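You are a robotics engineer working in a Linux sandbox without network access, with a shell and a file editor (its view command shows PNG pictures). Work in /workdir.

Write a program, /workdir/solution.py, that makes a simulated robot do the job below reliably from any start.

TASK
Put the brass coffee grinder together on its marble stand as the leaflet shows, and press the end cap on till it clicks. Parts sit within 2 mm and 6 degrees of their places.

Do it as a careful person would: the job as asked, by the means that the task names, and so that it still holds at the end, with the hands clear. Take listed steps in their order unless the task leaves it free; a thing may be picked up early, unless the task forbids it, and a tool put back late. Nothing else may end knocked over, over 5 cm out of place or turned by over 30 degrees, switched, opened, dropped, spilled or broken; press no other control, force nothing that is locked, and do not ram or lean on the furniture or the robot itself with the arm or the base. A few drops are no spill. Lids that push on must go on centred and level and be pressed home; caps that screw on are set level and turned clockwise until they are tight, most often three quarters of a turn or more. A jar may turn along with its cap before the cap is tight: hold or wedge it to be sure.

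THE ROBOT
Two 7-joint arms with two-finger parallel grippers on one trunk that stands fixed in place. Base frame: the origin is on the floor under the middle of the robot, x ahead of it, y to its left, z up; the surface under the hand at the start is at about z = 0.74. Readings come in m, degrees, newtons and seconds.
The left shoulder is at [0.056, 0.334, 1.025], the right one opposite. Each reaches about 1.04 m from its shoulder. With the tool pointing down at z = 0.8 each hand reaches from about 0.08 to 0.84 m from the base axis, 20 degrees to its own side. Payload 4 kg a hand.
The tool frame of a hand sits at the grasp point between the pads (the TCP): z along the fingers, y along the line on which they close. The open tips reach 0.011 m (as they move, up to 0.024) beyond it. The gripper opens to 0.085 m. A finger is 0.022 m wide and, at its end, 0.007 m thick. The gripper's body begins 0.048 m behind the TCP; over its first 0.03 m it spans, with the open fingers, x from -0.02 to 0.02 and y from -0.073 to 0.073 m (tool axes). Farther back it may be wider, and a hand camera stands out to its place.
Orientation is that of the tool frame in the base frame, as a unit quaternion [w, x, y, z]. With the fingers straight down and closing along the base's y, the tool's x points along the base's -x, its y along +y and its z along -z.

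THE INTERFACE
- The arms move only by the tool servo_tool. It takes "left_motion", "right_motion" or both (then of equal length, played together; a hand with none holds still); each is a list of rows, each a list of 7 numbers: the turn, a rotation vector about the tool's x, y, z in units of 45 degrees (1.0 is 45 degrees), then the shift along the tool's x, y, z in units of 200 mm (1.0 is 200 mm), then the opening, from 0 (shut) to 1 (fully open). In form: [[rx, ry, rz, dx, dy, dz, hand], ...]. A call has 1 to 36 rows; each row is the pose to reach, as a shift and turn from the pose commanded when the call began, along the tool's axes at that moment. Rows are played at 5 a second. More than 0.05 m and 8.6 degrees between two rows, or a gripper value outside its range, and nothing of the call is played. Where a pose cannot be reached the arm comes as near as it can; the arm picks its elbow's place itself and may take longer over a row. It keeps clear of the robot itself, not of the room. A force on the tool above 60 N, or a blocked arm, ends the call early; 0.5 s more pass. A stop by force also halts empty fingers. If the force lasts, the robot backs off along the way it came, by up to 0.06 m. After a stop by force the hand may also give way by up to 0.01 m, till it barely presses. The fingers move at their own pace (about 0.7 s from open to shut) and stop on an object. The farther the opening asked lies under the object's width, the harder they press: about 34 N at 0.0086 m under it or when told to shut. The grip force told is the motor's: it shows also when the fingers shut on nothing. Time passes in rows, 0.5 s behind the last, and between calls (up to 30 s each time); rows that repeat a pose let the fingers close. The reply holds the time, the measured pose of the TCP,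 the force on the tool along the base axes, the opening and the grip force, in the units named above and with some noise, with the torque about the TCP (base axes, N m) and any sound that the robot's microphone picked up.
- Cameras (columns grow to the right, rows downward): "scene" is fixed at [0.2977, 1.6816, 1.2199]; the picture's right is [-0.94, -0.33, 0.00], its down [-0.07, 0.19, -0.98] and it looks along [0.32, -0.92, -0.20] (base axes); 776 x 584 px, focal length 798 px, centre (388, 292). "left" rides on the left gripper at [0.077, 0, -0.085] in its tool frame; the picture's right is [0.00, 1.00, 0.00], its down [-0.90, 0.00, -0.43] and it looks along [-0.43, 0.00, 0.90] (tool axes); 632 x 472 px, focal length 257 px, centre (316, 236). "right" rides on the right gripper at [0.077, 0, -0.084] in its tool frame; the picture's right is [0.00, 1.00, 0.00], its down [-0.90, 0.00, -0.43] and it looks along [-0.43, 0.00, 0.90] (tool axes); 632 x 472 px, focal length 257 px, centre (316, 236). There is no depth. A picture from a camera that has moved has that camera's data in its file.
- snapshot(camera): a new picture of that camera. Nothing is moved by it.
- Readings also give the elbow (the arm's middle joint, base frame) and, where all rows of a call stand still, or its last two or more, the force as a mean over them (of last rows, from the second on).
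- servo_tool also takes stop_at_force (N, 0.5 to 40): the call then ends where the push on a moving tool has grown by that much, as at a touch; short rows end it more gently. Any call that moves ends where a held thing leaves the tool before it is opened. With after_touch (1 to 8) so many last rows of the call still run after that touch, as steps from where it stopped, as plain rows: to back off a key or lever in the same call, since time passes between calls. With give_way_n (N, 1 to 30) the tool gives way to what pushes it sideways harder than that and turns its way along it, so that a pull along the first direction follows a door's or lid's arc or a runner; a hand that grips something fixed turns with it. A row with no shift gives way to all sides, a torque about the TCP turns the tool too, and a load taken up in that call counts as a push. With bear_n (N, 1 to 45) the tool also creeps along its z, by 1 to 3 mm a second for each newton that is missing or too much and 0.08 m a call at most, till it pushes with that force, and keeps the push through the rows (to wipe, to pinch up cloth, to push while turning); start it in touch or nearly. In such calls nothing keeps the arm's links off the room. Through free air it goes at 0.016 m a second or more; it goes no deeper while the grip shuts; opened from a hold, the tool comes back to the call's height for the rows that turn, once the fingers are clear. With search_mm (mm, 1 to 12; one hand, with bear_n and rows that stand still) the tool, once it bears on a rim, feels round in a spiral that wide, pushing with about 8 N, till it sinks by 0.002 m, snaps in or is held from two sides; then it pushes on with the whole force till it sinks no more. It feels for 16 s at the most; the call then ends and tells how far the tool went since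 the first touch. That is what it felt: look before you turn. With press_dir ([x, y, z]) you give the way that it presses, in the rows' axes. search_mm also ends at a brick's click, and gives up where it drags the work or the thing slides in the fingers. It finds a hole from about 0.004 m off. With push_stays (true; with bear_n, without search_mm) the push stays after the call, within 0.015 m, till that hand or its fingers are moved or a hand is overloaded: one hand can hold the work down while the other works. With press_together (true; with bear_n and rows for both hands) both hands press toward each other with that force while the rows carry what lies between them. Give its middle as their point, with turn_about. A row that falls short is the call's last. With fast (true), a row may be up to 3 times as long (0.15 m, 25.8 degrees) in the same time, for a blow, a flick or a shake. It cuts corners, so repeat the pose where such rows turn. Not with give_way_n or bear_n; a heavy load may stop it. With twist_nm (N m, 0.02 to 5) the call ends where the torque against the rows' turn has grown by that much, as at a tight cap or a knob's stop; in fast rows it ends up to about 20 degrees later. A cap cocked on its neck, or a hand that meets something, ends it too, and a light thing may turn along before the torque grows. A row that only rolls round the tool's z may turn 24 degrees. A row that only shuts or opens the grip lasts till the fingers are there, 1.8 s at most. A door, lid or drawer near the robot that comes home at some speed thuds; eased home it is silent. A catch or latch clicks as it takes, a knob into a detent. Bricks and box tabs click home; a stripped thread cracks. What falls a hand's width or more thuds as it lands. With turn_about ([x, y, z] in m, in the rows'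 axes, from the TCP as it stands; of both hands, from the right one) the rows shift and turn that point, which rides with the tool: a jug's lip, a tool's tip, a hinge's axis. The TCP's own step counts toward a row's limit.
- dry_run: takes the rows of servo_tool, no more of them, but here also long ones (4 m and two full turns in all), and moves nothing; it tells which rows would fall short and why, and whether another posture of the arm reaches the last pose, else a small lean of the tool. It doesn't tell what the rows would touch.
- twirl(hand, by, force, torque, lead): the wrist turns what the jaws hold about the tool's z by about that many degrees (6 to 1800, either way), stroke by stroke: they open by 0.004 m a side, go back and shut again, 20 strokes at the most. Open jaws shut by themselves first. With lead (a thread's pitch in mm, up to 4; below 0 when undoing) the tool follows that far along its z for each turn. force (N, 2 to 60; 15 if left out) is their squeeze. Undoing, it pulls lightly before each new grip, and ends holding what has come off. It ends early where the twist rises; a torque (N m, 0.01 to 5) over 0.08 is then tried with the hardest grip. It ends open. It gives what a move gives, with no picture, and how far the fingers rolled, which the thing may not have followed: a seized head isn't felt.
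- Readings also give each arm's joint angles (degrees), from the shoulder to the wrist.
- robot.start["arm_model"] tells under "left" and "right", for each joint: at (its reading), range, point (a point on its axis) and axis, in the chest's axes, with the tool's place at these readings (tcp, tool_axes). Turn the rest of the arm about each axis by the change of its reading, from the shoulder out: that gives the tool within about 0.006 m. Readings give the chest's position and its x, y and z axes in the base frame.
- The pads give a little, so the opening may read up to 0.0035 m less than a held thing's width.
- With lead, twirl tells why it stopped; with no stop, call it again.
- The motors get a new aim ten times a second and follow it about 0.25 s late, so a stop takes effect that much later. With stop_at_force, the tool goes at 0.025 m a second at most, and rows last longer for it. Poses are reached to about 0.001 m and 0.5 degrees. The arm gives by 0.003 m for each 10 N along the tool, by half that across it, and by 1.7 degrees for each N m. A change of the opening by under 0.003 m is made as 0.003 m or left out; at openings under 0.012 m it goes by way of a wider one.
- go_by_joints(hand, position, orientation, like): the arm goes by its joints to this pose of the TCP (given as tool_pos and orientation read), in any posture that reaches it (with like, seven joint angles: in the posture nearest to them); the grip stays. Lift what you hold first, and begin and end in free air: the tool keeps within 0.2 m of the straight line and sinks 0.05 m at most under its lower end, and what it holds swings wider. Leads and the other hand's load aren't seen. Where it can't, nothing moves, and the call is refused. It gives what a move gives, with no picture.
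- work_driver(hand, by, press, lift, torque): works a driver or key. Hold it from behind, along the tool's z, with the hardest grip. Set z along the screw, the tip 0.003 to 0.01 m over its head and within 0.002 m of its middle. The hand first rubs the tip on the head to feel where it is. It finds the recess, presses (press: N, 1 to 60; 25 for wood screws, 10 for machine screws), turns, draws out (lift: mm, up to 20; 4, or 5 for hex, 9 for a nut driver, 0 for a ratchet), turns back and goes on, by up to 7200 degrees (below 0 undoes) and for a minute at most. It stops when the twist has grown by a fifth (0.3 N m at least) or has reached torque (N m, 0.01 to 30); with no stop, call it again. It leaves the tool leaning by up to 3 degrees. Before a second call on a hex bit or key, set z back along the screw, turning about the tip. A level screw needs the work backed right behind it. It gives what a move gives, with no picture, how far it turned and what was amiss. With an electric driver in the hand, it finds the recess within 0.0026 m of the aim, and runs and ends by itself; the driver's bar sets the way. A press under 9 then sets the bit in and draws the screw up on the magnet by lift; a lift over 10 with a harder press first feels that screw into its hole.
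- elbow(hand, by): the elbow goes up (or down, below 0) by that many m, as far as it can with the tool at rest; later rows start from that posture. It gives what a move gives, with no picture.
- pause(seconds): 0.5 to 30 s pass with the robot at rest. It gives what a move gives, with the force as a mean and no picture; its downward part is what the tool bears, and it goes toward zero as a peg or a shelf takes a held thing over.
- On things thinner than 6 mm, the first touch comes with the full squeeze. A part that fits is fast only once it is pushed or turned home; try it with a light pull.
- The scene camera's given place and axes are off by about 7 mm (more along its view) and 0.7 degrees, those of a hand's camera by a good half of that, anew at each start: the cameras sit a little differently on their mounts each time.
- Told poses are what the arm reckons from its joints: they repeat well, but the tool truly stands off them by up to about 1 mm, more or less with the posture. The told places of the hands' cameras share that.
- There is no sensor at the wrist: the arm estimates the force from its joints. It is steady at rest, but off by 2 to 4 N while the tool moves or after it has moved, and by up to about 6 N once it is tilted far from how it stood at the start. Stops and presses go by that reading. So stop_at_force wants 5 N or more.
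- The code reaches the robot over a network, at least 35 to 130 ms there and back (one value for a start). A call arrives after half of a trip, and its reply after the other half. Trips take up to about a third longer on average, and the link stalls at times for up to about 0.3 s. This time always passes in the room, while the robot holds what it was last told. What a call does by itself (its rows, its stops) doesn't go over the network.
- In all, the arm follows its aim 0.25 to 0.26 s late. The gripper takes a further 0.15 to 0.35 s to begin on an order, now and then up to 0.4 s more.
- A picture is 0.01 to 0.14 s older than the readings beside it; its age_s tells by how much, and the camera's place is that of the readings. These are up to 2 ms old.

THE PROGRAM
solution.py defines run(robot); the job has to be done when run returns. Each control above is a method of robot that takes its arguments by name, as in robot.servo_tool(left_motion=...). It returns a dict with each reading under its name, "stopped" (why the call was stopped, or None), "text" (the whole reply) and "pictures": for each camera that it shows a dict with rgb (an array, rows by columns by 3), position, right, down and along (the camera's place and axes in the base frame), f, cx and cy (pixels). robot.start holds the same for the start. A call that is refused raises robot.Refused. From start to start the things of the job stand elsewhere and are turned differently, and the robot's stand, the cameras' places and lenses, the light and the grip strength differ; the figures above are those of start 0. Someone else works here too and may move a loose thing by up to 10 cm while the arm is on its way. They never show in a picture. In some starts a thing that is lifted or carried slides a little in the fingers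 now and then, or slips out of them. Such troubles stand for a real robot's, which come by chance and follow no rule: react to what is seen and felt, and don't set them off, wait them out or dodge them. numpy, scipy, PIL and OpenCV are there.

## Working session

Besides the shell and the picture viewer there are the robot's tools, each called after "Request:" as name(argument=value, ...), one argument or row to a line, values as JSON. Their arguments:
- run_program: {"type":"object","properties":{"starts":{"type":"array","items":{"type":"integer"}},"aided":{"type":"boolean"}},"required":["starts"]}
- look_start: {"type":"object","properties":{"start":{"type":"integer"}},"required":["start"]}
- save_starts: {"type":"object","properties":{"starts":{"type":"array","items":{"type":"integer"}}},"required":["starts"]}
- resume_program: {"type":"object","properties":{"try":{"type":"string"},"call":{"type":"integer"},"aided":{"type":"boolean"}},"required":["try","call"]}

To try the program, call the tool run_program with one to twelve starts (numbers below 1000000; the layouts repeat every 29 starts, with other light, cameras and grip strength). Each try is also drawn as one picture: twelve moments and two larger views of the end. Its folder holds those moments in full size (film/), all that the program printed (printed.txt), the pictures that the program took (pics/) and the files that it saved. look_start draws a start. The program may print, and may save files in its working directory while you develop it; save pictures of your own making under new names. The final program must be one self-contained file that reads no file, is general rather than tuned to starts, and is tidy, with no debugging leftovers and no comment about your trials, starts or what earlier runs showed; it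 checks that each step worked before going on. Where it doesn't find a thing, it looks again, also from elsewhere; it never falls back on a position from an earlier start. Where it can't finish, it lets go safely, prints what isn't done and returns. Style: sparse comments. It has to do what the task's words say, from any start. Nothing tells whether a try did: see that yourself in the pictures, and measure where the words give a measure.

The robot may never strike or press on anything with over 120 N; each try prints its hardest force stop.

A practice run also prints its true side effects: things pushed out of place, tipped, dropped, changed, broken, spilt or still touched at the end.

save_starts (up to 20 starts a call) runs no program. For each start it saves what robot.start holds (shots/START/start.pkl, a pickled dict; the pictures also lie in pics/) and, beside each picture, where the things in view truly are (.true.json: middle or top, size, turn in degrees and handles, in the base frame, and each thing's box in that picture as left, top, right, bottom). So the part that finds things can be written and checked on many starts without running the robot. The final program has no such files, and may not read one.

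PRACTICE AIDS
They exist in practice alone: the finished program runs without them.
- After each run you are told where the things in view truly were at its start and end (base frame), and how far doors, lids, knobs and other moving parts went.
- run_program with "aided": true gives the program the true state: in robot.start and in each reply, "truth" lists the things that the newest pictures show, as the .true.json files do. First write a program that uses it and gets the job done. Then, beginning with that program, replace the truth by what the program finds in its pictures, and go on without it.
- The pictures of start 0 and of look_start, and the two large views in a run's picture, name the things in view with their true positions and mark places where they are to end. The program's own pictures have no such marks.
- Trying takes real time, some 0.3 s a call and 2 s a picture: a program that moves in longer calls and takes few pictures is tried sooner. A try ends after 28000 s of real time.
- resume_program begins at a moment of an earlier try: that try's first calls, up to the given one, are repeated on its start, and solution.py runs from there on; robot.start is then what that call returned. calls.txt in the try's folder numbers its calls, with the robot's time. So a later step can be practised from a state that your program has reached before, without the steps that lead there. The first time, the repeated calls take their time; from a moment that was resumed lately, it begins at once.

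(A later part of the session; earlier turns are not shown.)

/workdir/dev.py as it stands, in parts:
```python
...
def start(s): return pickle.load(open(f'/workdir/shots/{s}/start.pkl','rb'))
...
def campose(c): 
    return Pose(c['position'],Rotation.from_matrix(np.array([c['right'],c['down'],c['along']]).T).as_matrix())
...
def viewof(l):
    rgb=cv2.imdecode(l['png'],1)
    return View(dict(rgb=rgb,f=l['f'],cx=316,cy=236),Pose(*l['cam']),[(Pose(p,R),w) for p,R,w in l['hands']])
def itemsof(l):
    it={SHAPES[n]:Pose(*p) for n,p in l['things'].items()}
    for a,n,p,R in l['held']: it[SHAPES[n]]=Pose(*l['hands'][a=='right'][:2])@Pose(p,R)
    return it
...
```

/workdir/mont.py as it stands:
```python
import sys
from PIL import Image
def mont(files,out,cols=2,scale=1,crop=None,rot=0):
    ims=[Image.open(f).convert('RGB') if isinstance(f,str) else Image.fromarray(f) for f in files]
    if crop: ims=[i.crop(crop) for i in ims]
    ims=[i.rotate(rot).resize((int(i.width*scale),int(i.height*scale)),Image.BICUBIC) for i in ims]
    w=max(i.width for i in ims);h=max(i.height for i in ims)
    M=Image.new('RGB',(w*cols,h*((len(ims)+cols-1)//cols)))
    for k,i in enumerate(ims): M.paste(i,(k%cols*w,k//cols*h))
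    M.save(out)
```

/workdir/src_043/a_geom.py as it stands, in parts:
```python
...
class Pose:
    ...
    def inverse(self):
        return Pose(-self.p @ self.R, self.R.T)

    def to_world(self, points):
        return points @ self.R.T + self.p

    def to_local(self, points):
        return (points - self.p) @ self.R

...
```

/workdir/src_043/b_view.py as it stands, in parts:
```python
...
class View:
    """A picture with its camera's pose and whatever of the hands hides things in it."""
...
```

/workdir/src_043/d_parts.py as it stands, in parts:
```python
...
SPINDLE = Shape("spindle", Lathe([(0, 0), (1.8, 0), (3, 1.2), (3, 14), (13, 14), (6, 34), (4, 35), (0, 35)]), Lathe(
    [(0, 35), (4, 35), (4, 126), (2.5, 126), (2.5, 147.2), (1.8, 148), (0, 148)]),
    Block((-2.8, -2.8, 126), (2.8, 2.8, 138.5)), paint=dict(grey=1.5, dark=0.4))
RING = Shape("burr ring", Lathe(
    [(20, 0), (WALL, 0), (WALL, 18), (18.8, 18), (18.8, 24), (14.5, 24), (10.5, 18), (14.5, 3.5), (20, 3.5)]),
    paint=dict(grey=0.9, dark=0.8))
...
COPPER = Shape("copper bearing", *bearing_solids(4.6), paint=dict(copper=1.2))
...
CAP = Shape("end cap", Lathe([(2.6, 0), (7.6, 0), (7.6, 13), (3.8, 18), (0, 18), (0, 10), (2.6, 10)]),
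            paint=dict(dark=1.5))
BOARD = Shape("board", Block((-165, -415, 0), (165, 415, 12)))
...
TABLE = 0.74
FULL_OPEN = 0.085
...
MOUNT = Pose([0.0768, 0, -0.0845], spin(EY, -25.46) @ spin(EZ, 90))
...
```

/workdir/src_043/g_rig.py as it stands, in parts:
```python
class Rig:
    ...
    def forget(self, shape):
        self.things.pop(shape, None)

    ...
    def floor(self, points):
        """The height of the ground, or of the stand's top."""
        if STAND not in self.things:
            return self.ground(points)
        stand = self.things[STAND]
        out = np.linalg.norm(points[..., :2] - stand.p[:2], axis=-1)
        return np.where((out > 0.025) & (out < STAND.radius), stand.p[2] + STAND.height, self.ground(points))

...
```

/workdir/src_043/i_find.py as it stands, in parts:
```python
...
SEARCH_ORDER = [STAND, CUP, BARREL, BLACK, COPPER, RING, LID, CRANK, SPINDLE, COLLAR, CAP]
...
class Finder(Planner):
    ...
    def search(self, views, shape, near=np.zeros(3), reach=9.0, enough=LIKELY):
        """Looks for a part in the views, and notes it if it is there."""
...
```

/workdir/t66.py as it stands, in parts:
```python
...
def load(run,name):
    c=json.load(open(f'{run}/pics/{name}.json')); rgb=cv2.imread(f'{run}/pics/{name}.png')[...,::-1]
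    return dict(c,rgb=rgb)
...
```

View /workdir/runs/043_start5019/film.png

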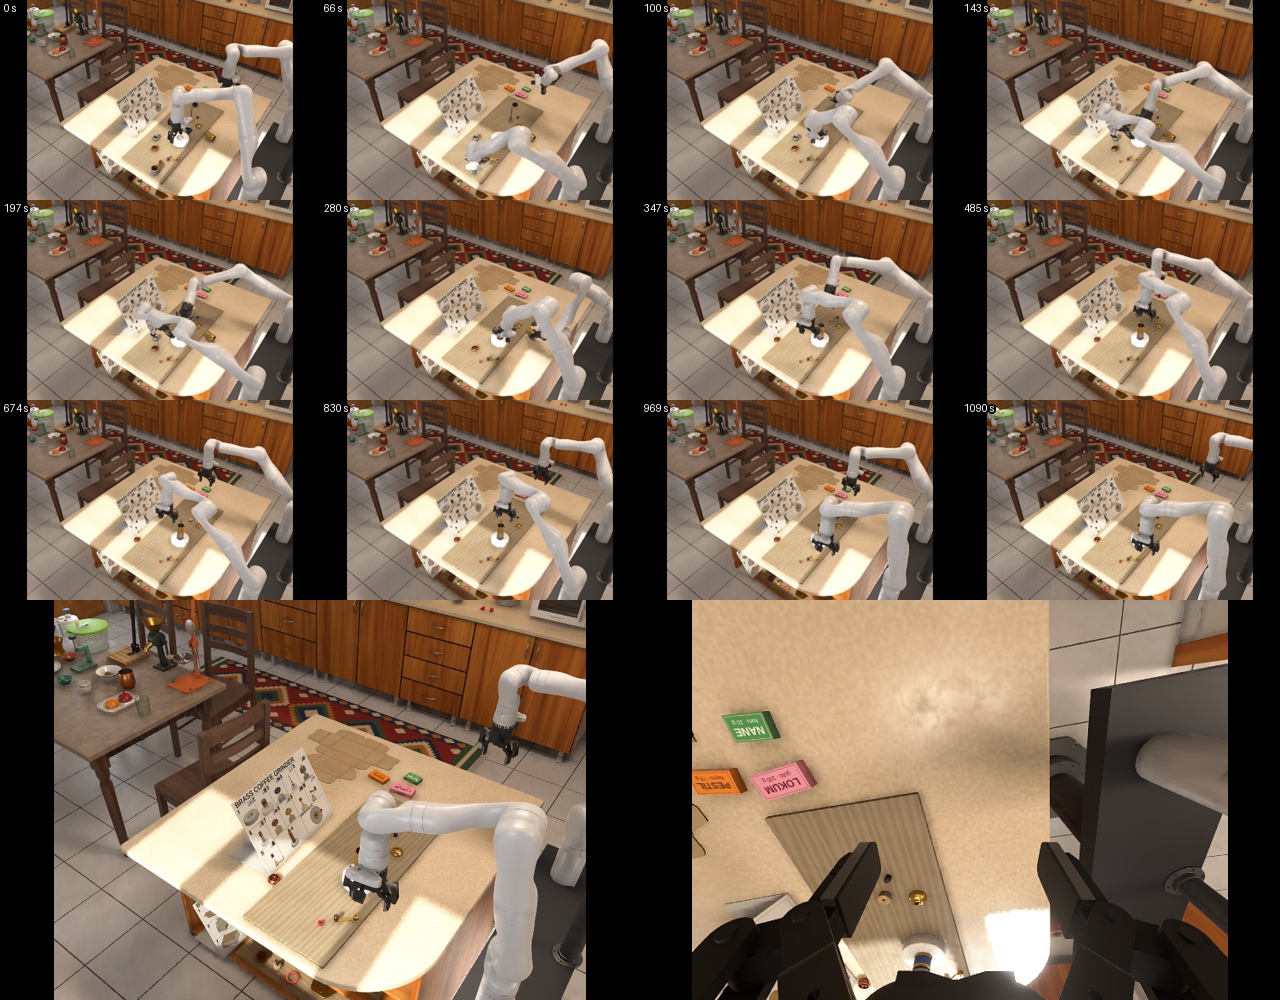

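```bash
cd /workdir && ls runs/043_start5019 runs/043_start5019/film; ls runs/043_start5019/pics | wc -l; ls runs/043_start5019/pics | grep png | tr '\n' ' ' | cut -c1-2500; echo; cat src/i_find.py
```

```text
runs/043_start5019:
calls.txt
film
film.png
pics
printed.txt
solution.py

runs/043_start5019/film:
00_0s.png
01_66s.png
02_100s.png
03_143s.png
04_197s.png
05_280s.png
06_347s.png
07_485s.png
08_674s.png
09_830s.png
10_969s.png
11_1090s.png
688
000_left.png 000_right.png 000_scene.png 002_left.png 005_left.png 007_left.png 011_right.png 013_right.png 015_right.png 018_right.png 023_left.png 030_left.png 037_left.png 038_left.png 039_right.png 045_left.png 046_right.png 049_left.png 050_right.png 056_left.png 057_right.png 061_left.png 062_right.png 069_right.png 075_right.png 085_right.png 087_right.png 091_right.png 096_right.png 104_right.png 105_right.png 106_left.png 111_right.png 112_left.png 115_right.png 116_left.png 122_right.png 123_left.png 133_right.png 134_left.png 140_right.png 146_right.png 152_right.png 153_right.png 154_left.png 159_right.png 160_left.png 165_right.png 166_left.png 216_right.png 217_left.png 221_left.png 226_left.png 232_left.png 233_left.png 234_right.png 239_left.png 240_right.png 246_left.png 247_right.png 252_left.png 253_right.png 259_left.png 260_right.png 267_right.png 272_right.png 279_right.png 280_right.png 281_left.png 287_right.png 288_left.png 293_right.png 294_left.png 299_right.png 300_left.png 310_right.png 311_left.png 315_left.png 317_left.png 325_left.png 333_left.png 335_left.png 337_left.png 340_left.png 342_left.png 344_right.png 346_right.png 348_right.png 350_right.png 352_right.png 355_left.png 357_left.png 359_left.png 361_right.png 363_right.png 365_right.png 367_right.png 369_right.png 372_left.png 374_left.png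 376_left.png 378_right.png 380_right.png 382_right.png 384_left.png 386_left.png 389_left.png 391_left.png 393_left.png 395_right.png 397_right.png 399_right.png 401_right.png 403_right.png 406_left.png 408_left.png 410_left.png 412_right.png 414_right.png 416_right.png 418_right.png 420_right.png 423_left.png 425_left.png 427_left.png 429_right.png 431_right.png 433_right.png 435_left.png 437_left.png 439_left.png 441_left.png 444_left.png 446_right.png 448_right.png 450_right.png 452_right.png 455_right.png 457_left.png 459_left.png 461_left.png 464_right.png 466_right.png 468_right.png 470_right.png 472_right.png 474_left.png 476_left.png 478_left.png 480_right.png 482_right.png 484_right.png 487_left.png 489_left.png 491_left.png 493_left.png 495_left.png 497_right.png 499_right.png 501_right.png 503_right.png 506_right.png 508_left.png 511_left.png 513_left.png 515_right.png 517_right.png 519_right.png 521_right.png 523_right.png 525_left.png 527_left.png 529_left.png 531_right.png 534_right.png 536_right.png 538_left.png 540_left.png 542_left.png 544_left.png 546_left.png 548_right.png 550_right.png 552_right.png 554_right.

# Finding things

SEARCH_ORDER = [STAND, CUP, BARREL, BLACK, COPPER, RING, LID, CRANK, SPINDLE, COLLAR, CAP]
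SWEEPS = {"left": (0.5, 0.32, 0.14), "right": (-0.7, -0.54, -0.37, -0.2, -0.03)}
FAINT, LIKELY, SURE = 0.22, 0.55, 0.8
THRESHOLDS = (0.7, 0.7, 0.65, 0.47)


def mosaic(views, points, mix):
    """The mean of what the views show at the points, and how many of them do."""
    total = sum(sample(view.paint(mix), view.project(points)) for view in views)
    return total[..., 0] / (total[..., 1] + 0.01), total[..., 1]


def nearest_views(views, point):
    views = [view for view in views if in_sight(view, point[None])[0]]
    return sorted(views, key=lambda view: np.linalg.norm(view.camera.p - point))[:3]


def best_of(options):
    return max(options, key=lambda option: option[0], default=(0, None))


class Finder(Planner):
    """Finds the things on the table."""

    def overview(self, arm, ys, x=0.6):
        views, arm.opening = [], 0 if arm.held else FULL_OPEN
        for y in ys:
            tool = Pose([x, y, 0.99], leaning(-80 * arm.side, 0))
            if self.gap(tool, FULL_OPEN, self.obstacles()) < 0.028:
                tool = tool + 0.04 * EZ
            self.travel(arm, tool)
            views.append(self.look(arm))
        return views

    def survey(self):
        """Passes each camera over its half of the table, calibrates it and finds what is there."""
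        self.clutter, views = grid((300, 700, 0), 20) + [0.65, 0, TABLE + 0.165], []
        for k, arm in enumerate(self.arms):
            own = self.overview(arm, SWEEPS[arm.name][-4:])
            arm.mount = calibrate(own)
            for view in own:
                view.camera = view.hands[k][0] @ arm.mount
            views += own
            self.park(arm)
        self.things[BOARD] = self.find_board(views)
        self.things[HOLDER] = self.things[BOARD] @ HOLDER_ON_BOARD
        for shape in SEARCH_ORDER:
            self.search(views, shape)
        self.seek(SEARCH_ORDER, near=0.6 * EX)
        self.clutter = self.find_clutter(views)

    def find_board(self, views):
        pose, shifts = Pose([0.68, 0, TABLE]), grid((130, 200, 0), 2.5)
        outline = BOARD.outline(EZ, 0.03)
        outline, scores = outline[outline[:, 2] > BOARD.height - MM], 0
        for k, sign in itertools.product((0, 1), (-1, 1)):
            edge = outline[np.isclose(outline[:, k] * sign, BOARD.boxes[1][0, k])]
            scores += sweep(views, pose.to_world(edge[:, :3]), edge[:, 3:6], shifts, 1.0)
        return fit(views, BOARD, pose + shifts[scores.argmax()], freedom([3, 3, 0], 0, 1))

    def find_clutter(self, views):
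        """Points on the leaflet, which leans back behind the board, and on coloured packets beside it."""
        wall = grid((0, 420, 130), 20) + [0.165, 0, 0.13]
        wall[:, 0] += 0.38 * wall[:, 2]
        points = self.table_grid()
        tops = points + 0.022 * EZ
        vivid = mosaic(views, tops, dict(vivid=1))[0] > 0.6
        vivid = cv2.morphologyEx(vivid.astype(np.uint8), cv2.MORPH_OPEN, np.ones((3, 3))) > 0
        tops = tops[vivid & (points[..., 2] == TABLE) & (points[..., 1] < self.things[BOARD].p[1])][::2]
        for shape, pose in self.occluders():
            tops = tops[np.linalg.norm(flat(tops - pose.to_world(shape.middle)), axis=1) > shape.reach + 0.02]
        return np.vstack([self.things[BOARD].to_world(wall), tops])

    def table_grid(self):
        """Places on and around the board."""
        x, y = np.meshgrid(np.arange(-0.42, 0.19, 0.004), np.arange(-0.83, 0.45, 0.004), indexing="ij")
        points = self.things[BOARD].to_world(np.dstack([x, y, 0 * x]))
        points[..., 2] = self.floor(points)
        return points

    def likely_spots(self, views, shape, near, reach):
        """The places that are most of the part's colour and not taken by something else."""
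        points = self.table_grid() + min(shape.height / 2, shape.radius) * EZ
        paint, seen = mosaic(views, points, shape.patches[0][0])
        seen = np.minimum(seen, 1) * (self.table_room(points) > 0)
        size = shape.radius / 0.004 * (1.2 if shape is CRANK else 0.6)
        inner, outer = (cv2.GaussianBlur(paint * seen, (0, 0), s) / (cv2.GaussianBlur(seen, (0, 0), s) + 0.05)
                        for s in (size, 2.5 * size))
        heat = inner - outer
        if shape is STAND:
            around = toward(np.arange(0, 360, 20))
            rims = np.vstack([around * 0.061, around * 0.0245]) + 0.015 * EZ
            heat = 0.2 * heat + sweep(views, rims, np.cross(EZ, flat(rims)) * 20, points, 2.0)
        peaks = (heat == cv2.dilate(heat, np.ones((9, 9)))) & (heat > 0.02) & (seen > 0.5)
        peaks &= np.linalg.norm(flat(points - near), axis=2) < reach
        spots = points[peaks][np.argsort(-heat[peaks])]
        return [spot for spot in spots[:60] if not self.taken(shape, spot)][:16]

    def taken(self, shape, point):
        if shape in self.last_seen and np.linalg.norm(flat(self.clutter - point), axis=1).min() < 7 * MM:
            return True
        others = [] if shape is STAND else self.occluders(shape, HOLDER)
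        return any(solid.outside(pose.to_local(point)) < 3 * MM for other, pose in others for solid in other.solids)

    def board_edge(self, point):
        """How far a point is inside the board's nearest edge, and the way out over it."""
        board = self.things[BOARD]
        local = board.to_local(point)[:2]
        inside = BOARD.boxes[1][0, :2] - np.abs(local)
        k = inside.argmin()
        return inside[k], np.sign(local[k]) * board.R[:, k]

    def stances(self, shape, spot):
        """The ways a part can stand, lean on the board's edge or lie at a spot, in groups."""
        def resting(R, floor=None):
            pose = Pose(spot - R @ shape.middle, R)
            hull = pose.to_world(shape.hull)
            return pose - (hull[:, 2] - (floor or self.floor(hull))).min() * EZ

        inside, outward = self.board_edge(spot)
        floors = [TABLE, TABLE + BOARD.height] if abs(inside) < 0.012 else [self.floor(spot)]
        yaws = np.arange(-180, 180, 7.5 if shape in (CRANK, SPINDLE) else 15)
        upright = spin(EZ, yaws if shape is CRANK else [0])
        rolls = {CRANK: (90, -90), SPINDLE: (94,)}.get(shape, (90,))
        groups = [[resting(R, floor) for R in upright for floor in floors if shape is not SPINDLE]]
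        if -np.abs(shape.hull[:, :2]).max() - 0.012 < inside < 0.008 and shape is not SPINDLE:
            tilts = (12,) if shape in (CRANK, STAND) else (12, 24, 36, 48)
            groups.append([resting(spin(np.cross(EZ, outward), tilt) @ R) for R in upright for tilt in tilts])
        lying = [spin(EZ, yaw) @ spin(EX, roll) for yaw in yaws for roll in rolls if shape is not STAND]
        groups.append([resting(R, self.floor(spot)) for R in lying])
        if shape in (CUP, BARREL, CRANK, SPINDLE) and abs(inside) < shape.reach:
            lengths = [R[:, 0 if shape is CRANK else 2] for R in lying]
            rise = np.degrees(BOARD.height / (1.6 * shape.reach))
            groups.append([resting(spin(unit(np.cross(EZ, way)), rise * np.sign(way @ outward)) @ R, TABLE)
                           for way, R in zip(lengths, lying)])
        if shape is SPINDLE and STAND in self.things and np.linalg.norm(spot - self.things[STAND].p) < 0.15:
            yaws = bearing(self.things[STAND].p - spot) + np.arange(-30, 31, 6)
            groups += [[resting(R @ spin(EY, tilt)) for R in spin(EZ, yaws) for tilt in tilts]
                       for tilts in ((80, 73), (64, 56, 48))]
        if shape not in (STAND, SPINDLE, COLLAR):
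            over = spin(EY, -14 * (shape is CRANK)) @ spin(EX, 180)
            groups.append([resting(R @ over, self.floor(spot)) for R in upright])
        return groups

    def snap(self, views, shape, pose, shifts):
        """Fits a part near a pose; returns a score and the pose."""
        others = [other for other in self.occluders(shape) if np.linalg.norm(other[1].p - pose.p) < 0.15]
        scores = slide(views, [(shape, pose)], shifts, others) + 0.5 * contrast(views, shape, pose, shifts)
        pose = pose + shifts[scores.argmax()]
        if min(pose.tilt, 180 - pose.tilt) < 0.1:
            pose = fit(views, shape, pose, freedom([3, 3, 0.1], 0, 8 * (shape is CRANK)), others)
        else:
            pose = fit(views, shape, pose, freedom(3, 6, 8), others)
            foot = shape.hull[(shape.hull @ pose.R[2]).argmin()]
            sight, over = pose.to_world(foot) - views[0].camera.p, pose.to_world(foot)[2] - TABLE
            over -= BOARD.height * (over > BOARD.height / 2)
            if abs(over) < 5 * MM:
                grounded = pose - sight * over / sight[2]
                pose = fit(views, shape, grounded, freedom([3, 3, 0.1], 4, 4), others, (2, 1.5), foot)
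        return likeness(views, shape, pose, others), pose

    def identify(self, views, shape, spot):
        """The best fitting stance of the part about a spot: score and pose."""
        views, found = nearest_views(views, spot), []
        for k, group in enumerate(self.stances(shape, spot) if views else []):
            tried = []
            for pose in group:
                shifts = grid((16, 16, 0), 4) if shape.radius > 0.02 else grid((6, 6, 0), 3)
                if shape in (CRANK, SPINDLE):
                    along = flat(pose.R @ shape.middle if shape is SPINDLE else pose.R[:, 0] * shape.middle[0])
                    shifts = np.vstack([shifts + t * along for t in np.linspace(-1, 1, 7)])
                scores = contrast(views, shape, pose, shifts)
                tried.append((scores.max(), pose + shifts[scores.argmax()]))
            for colours, pose in sorted(tried, key=lambda option: -option[0])[:4]:
                if colours > 0.05:
                    score, pose = self.snap(views, shape, pose, grid((5, 5, 0), 1))
                    score += 0.2 * (shape is SPINDLE and score > 0.45)  # it shows little colour
                    sunk = -box_gap(self.things[BOARD].to_local(pose.to_world(shape.hull)), *BOARD.boxes)
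                    score -= 0.04 * (k > 0) + 0.03 * (pose.tilt > 120) + 0.2 * ramp(sunk, 3 * MM, 5.5 * MM)
                    found.append((score, pose))
        return best_of(found)

    def on_stack(self, views, step):
        """The best fit of a part that may have fallen on its seat or hang askew over it: score and pose."""
        seat, found = self.seat(step).p, []
        views = nearest_views(views, seat + step.part.height * EZ)
        leans = [(0.2, 0)] + [(3 if step.part is SPINDLE else 12, heading) for heading in range(0, 360, 45)]
        for tilt, heading in leans if views else []:
            pose = Pose(seat + 8 * MM * EZ, spin(toward(heading), tilt) @ spin(EZ, -90))
            score, pose = self.snap(views, step.part, pose, grid((6, 6, 8), 1.5))
            found.append((score - 0.003 * pose.tilt + 0.3 * (step.part is SPINDLE and score > 0.33), pose))
        return best_of(found)

    def search(self, views, shape, near=np.zeros(3), reach=9.0, enough=LIKELY):
        """Looks for a part in the views, and notes it if it is there."""
        found = []
        if shape is SPINDLE and shape not in self.dropped:
            score, pose = self.snap(views, shape, self.things[HOLDER], grid((8, 8, 0), 1))
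            found.append((score + 0.6 * (score > FAINT), pose))
        if shape in self.dropped and self.over_stand(near):
            found.append(self.on_stack(views, next(step for step in STEPS if step.part is shape)))
        for k, spot in enumerate(self.likely_spots(views, shape, near, reach)):
            if best_of(found)[0] > SURE + 0.15 * (k < 3 and shape is not SPINDLE):
                break
            score, pose = self.identify(views, shape, spot)
            if pose and not self.taken(shape, pose.to_world(shape.middle)):
                found.append((score, pose))
        score, pose = best_of(found)
        self.note('search', shape.name, [(round(float(s), 2), p.to_world(shape.middle)) for s, p in found if p])
        if score > enough:
            self.remember(shape, pose)

    def confirm(self, shape, arm):
        """Takes a close look at a part; returns its pose, or None where it is gone."""
        views, last = [self.look(arm)], self.things[shape]
        score, pose = self.snap(views, shape, last, grid((6, 6, 0), 1))
        self.note('confirm', shape.name, round(score, 2), (pose.p - last.p) * 1000, round(pose.tilt))
        self.forget(shape)
        score += 0.35 * (shape is SPINDLE and last.tilt < 45)
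        if score < SURE:
            self.search(views, shape, last.p, 0.15, max(score + 0.1, LIKELY))
        if shape not in self.things and score > LIKELY - 0.1 * (np.linalg.norm(pose.p - last.p) < 2 * MM):
            self.remember(shape, pose)
        return self.things.get(shape)

    def seek(self, shapes, near):
        """Looks for those of the things that aren't known: near a place first, then from ever more places."""
        views = []
        for attempt, (x, enough) in enumerate(zip((np.clip(near[0], 0.5, 0.65), 0.6, 0.46, 0.68), THRESHOLDS)):
            missing = [shape for shape in shapes if shape not in self.things]
            for arm in self.arms if missing else []:
                ys = np.array(SWEEPS[arm.name]) + 0.04 * (attempt - 1) * arm.side
                if attempt == 0:
                    ys = near[1] + arm.side * np.array([0.1, -0.02]) if near[1] * arm.side > 0 else []
                for y in ys:
                    with contextlib.suppress(Trouble):
                        views = views[-11:] + self.overview(arm, [y], x)
            for shape in missing if views else []:
                self.search(views, shape, near, 9.0 if attempt else 0.16, enough)
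        for shape in shapes:
            if shape not in self.things:
                raise Trouble(f"the {shape.name} is nowhere to be seen")

    def locate(self, shape):
        self.seek([shape], self.last_seen[shape])
        return self.things[shape]
```

```bash
cd /workdir && export OMP_NUM_THREADS=1 && cat runs/043_start5019/pics/335_left.json | tr -d ' \n' | cut -c1-500; echo; sed -n 310,338p runs/043_start5019/calls.txt | tr '\n' ';'; python - <<'P'
import cv2,numpy as np
ims=[cv2.imread(f'/workdir/runs/043_start5019/pics/{n}.png') for n in ('317_left','325_left','333_left','335_left','337_left','372_left')]
cv2.imwrite('/workdir/s5019.png',np.vstack([np.hstack(ims[:3]),np.hstack(ims[3:])]))
P
python - <<'P'
import glob,json,re,numpy as np
seen={}
for f in glob.glob('/workdir/shots/*/pics/*.true.json'):
    s=int(re.search(r'shots/(\d+)',f)[1]); t=json.load(open(f)); t=t if isinstance(t,list) else t['things']
    d=seen.setdefault(s%29,{})
    for x in t: d[x['name']]=x
print(sorted({n for d in seen.values() for n in d}))
for k in sorted(seen):
    d=seen[k]
    if 'grinder leaflet' in d and 'grinder board' in d:
        l=d['grinder leaflet']; print(k,np.round(np.array(l['centre'][:2])-d['grinder board']['centre'][:2],3),l['yaw'],l['size'],d['grinder board']['centre'][:2])
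P
```

```text
{"position":[0.6354,0.2182,1.1148],"right":[0.9855,0.1697,0.0006],"down":[0.153,-0.89,0.4295],"along":[0.0734,-0.4232,-0.9031],"f":257.0,"cx":316.0,"cy":236.0,"age_s":0.036}

310 353.1 s snapshot;311 356.0 s go_by_joints;312 356.1 s snapshot;313 357.9 s go_by_joints;314 357.9 s snapshot;315 359.7 s go_by_joints;316 359.8 s snapshot;317 361.6 s go_by_joints;318 361.8 s snapshot;319 366.9 s go_by_joints;320 367.0 s snapshot;321 369.0 s go_by_joints;322 369.1 s snapshot;323 371.3 s go_by_joints;324 371.4 s snapshot;325 376.2 s go_by_joints;326 376.3 s snapshot;327 378.3 s go_by_joints;328 378.3 s snapshot;329 380.2 s go_by_joints;330 380.5 s snapshot;331 382.7 s go_by_joints;332 382.8 s snapshot;333 384.8 s go_by_joints;334 384.9 s snapshot;335 391.6 s go_by_joints;336 391.6 s snapshot;337 393.5 s go_by_joints;338 393.6 s snapshot;['black bearing', 'burr ring', 'burr spindle', 'copper bearing', 'domed lid', 'dried mint box', 'end cap', 'grinder barrel', 'grinder board', 'grinder crank', 'grinder cup', 'marble stand', 'red collar', 'turkish delight box']
```

View /workdir/s5019.png

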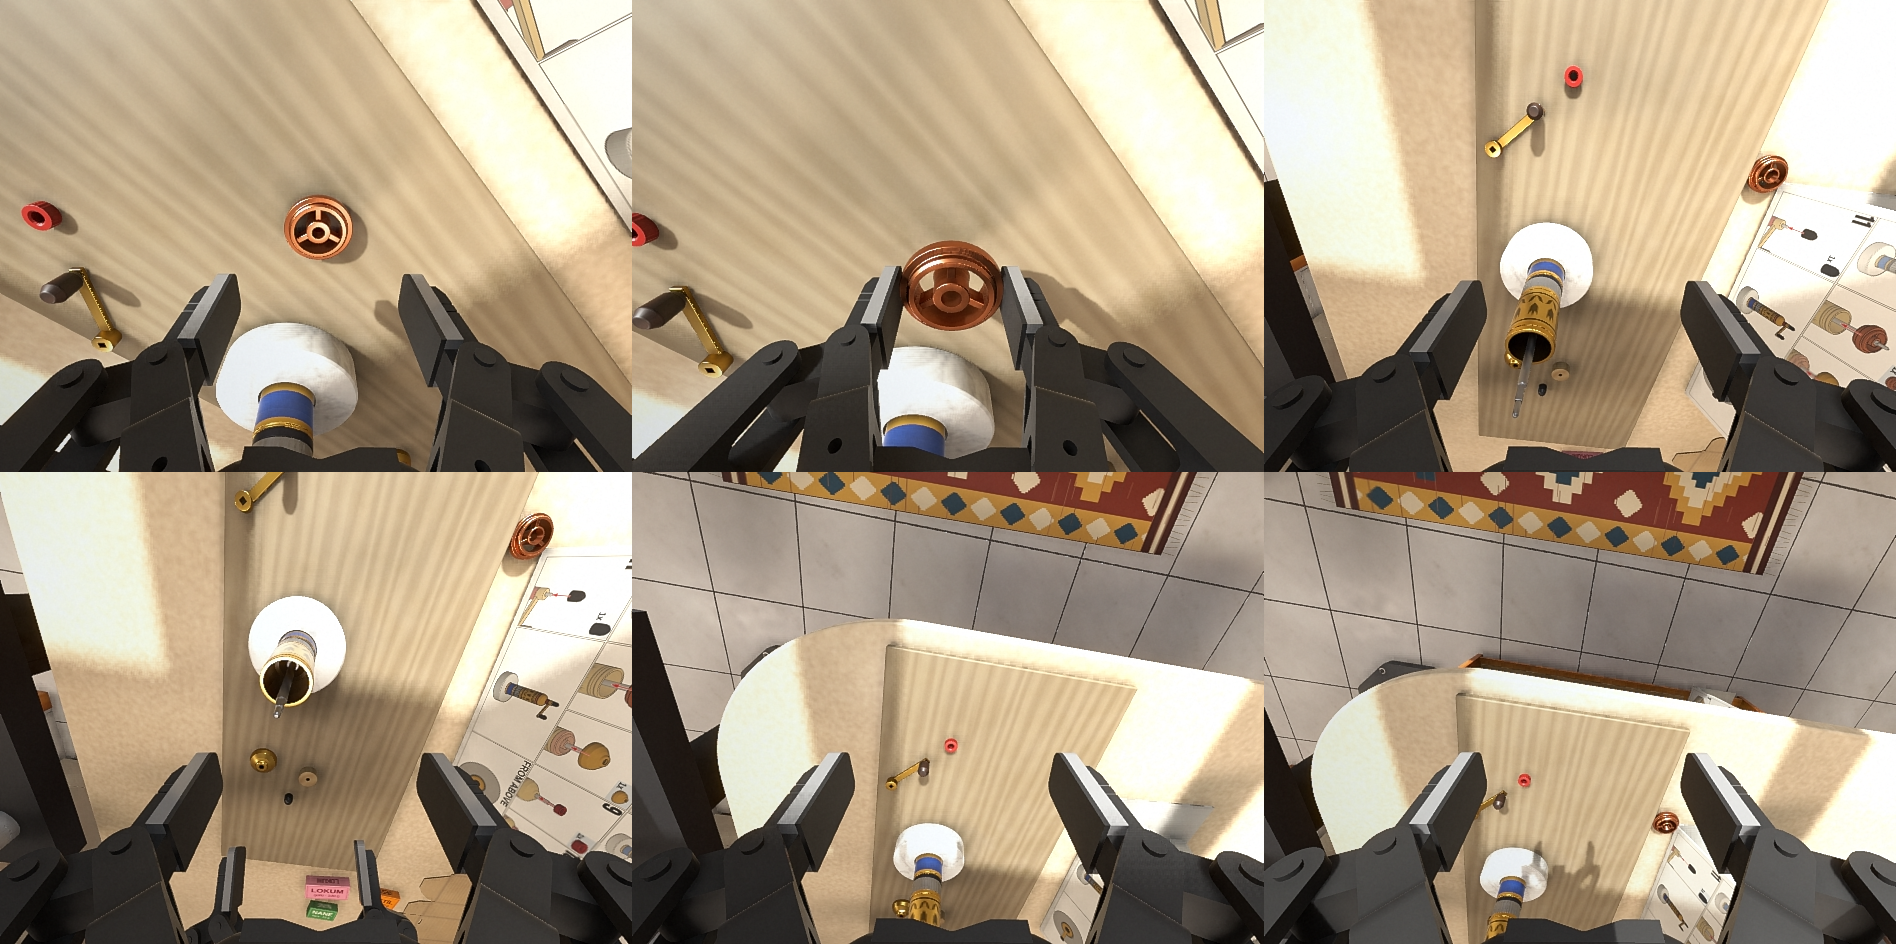

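```bash
cd /workdir && export OMP_NUM_THREADS=1 && cat > t72.py <<'P'
from dev import *
class R: start=start(0)
def picview(run,name):
    c=json.load(open(f'runs/{run}/pics/{name}.json')); rgb=cv2.imread(f'runs/{run}/pics/{name}.png')[...,::-1].copy()
    cam=campose(c); return View(dict(rgb=rgb,f=c['f'],cx=316,cy=236),cam,[(cam@MOUNT.inverse(),FULL_OPEN)])
class J(Job):
    def note(self,*a):
        if a[0]=='search': self.found=a[2]
    def table_grid(self):
        x, y = np.meshgrid(np.arange(0.13, 0.38, 0.004), np.arange(-0.45, 0.45, 0.004), indexing="ij")
        points = self.things[BOARD].to_world(np.dstack([x, y, 0 * x])); points[..., 2] = self.floor(points); return points
job=J(R); job.things={BOARD:Pose([0.685,0.075,TABLE])}; job.clutter=np.zeros((1,3))
for names in (['333_left','335_left'],['337_left','340_left','342_left'],['355_left','357_left','359_left'],['372_left','374_left','376_left']):
    V=[picview('043_start5019',n) for n in names]; job.forget(COPPER); job.search(V,COPPER,enough=0.3)
    print(names,sorted([(s,(p*1000).round().tolist()) for s,p in job.found])[::-1][:4],job.things.get(COPPER) and round(job.things[COPPER].tilt))
worst={}
for f in sorted(glob.glob('runs/04[12]_*/log.pkl')):
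    L=pickle.load(open(f,'rb')); V=[viewof(l) for l in L if 'overview' in l['tag']][:7]
    job.things={s:p for s,p in itemsof(L[9]).items()}
    for shape in SEARCH_ORDER[1:]:
        keep=job.things.get(shape); job.dropped={shape}; job.search(V,shape,enough=9)
        b=job.things[BOARD]; s=max([s for s,p in job.found if b.to_local(p)[0]>0.16],default=0); worst.setdefault(shape.name,[]).append(s)
for k,v in worst.items(): print(k,np.sort(v)[::-1][:8])
P
time python t72.py
```

```text
['333_left', '335_left'] [(0.82, [881.0, 313.0, 748.0])] 0
['337_left', '340_left', '342_left'] [(0.74, [882.0, 312.0, 750.0]), (0.13, [1038.0, 114.0, 763.0])] 7
['355_left', '357_left', '359_left'] [(0.66, [890.0, 308.0, 748.0])] 0
['372_left', '374_left', '376_left'] [(0.81, [881.0, 309.0, 748.0]), (0.43, [986.0, 110.0, 763.0])] 0
cup [0.24 0.22 0.21 0.21 0.2  0.2  0.2  0.2 ]
barrel [0.31 0.3  0.29 0.29 0.29 0.28 0.27 0.27]
black bearing [0.43 0.42 0.41 0.41 0.41 0.41 0.4  0.38]
copper bearing [0.14 0.   0.   0.   0.   0.   0.   0.  ]
burr ring [0.55 0.44 0.42 0.39 0.38 0.38 0.37 0.37]
lid [0.37 0.36 0.36 0.35 0.35 0.33 0.32 0.3 ]
crank [0.34 0.34 0.33 0.3  0.29 0.29 0.29 0.29]
spindle [0.74 0.74 0.73 0.72 0.72 0.7  0.7  0.69]
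red collar [0 0 0 0 0 0 0 0]
end cap [0.91 0.9  0.65 0.59 0.57 0.57 0.55 0.54]
real	9m7.742s
user	9m5.109s
sys	0m0.983s
```

```bash
cd /workdir && export OMP_NUM_THREADS=1 && cat > t73.py <<'P'
from dev import *
from multiprocessing import Pool
class R: start=start(0)
class J(Job):
    def note(self,*a):
        if a[0]=='search': self.found=a[2]
    def table_grid(self):
        x, y = np.meshgrid(np.arange(0.13, 0.27, 0.004), np.arange(-0.83, 0.45, 0.004), indexing="ij")
        points = self.things[BOARD].to_world(np.dstack([x, y, 0 * x])); points[..., 2] = self.floor(points); return points
def one(f):
    job=J(R); job.clutter=np.zeros((1,3)); out=[]
    L=pickle.load(open(f,'rb')); V=[viewof(l) for l in L if 'overview' in l['tag']][:7]
    job.things={s:p for s,p in itemsof(L[9]).items()}
    for shape in (CAP,SPINDLE,RING):
        job.dropped={shape}; job.search(V,shape,enough=9); b=job.things[BOARD]
        out+=[(shape.name,s,*(b.to_local(p)[:2]*1000).round().astype(int).tolist()) for s,p in job.found if b.to_local(p)[0]>0.16 and s>0.45]
    return out
with Pool(4) as p: res=sum(p.map(one,sorted(glob.glob('runs/04[12]_*/log.pkl'))),[])
for n in ('end cap','spindle','burr ring'): print(n,sorted([r[1:] for r in res if r[0]==n])[::-1][:14])
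P
nproc; time python t73.py
```

```text
1
end cap [(0.53, 267, -150), (0.53, 265, -150), (0.53, 256, -150), (0.52, 266, -87), (0.51, 269, -152), (0.47, 244, -50)]
spindle [(0.74, 185, -195), (0.74, 181, -114), (0.74, 180, 122), (0.74, 179, 51), (0.73, 178, -165), (0.72, 201, -188), (0.72, 189, -85), (0.72, 183, -112), (0.72, 181, -114), (0.72, 179, 112), (0.72, 178, 111), (0.72, 176, 45), (0.71, 175, -156), (0.7, 219, -86)]
burr ring [(0.55, 238, -185)]
real	3m8.784s
user	6m6.298s
sys	0m2.475s
```

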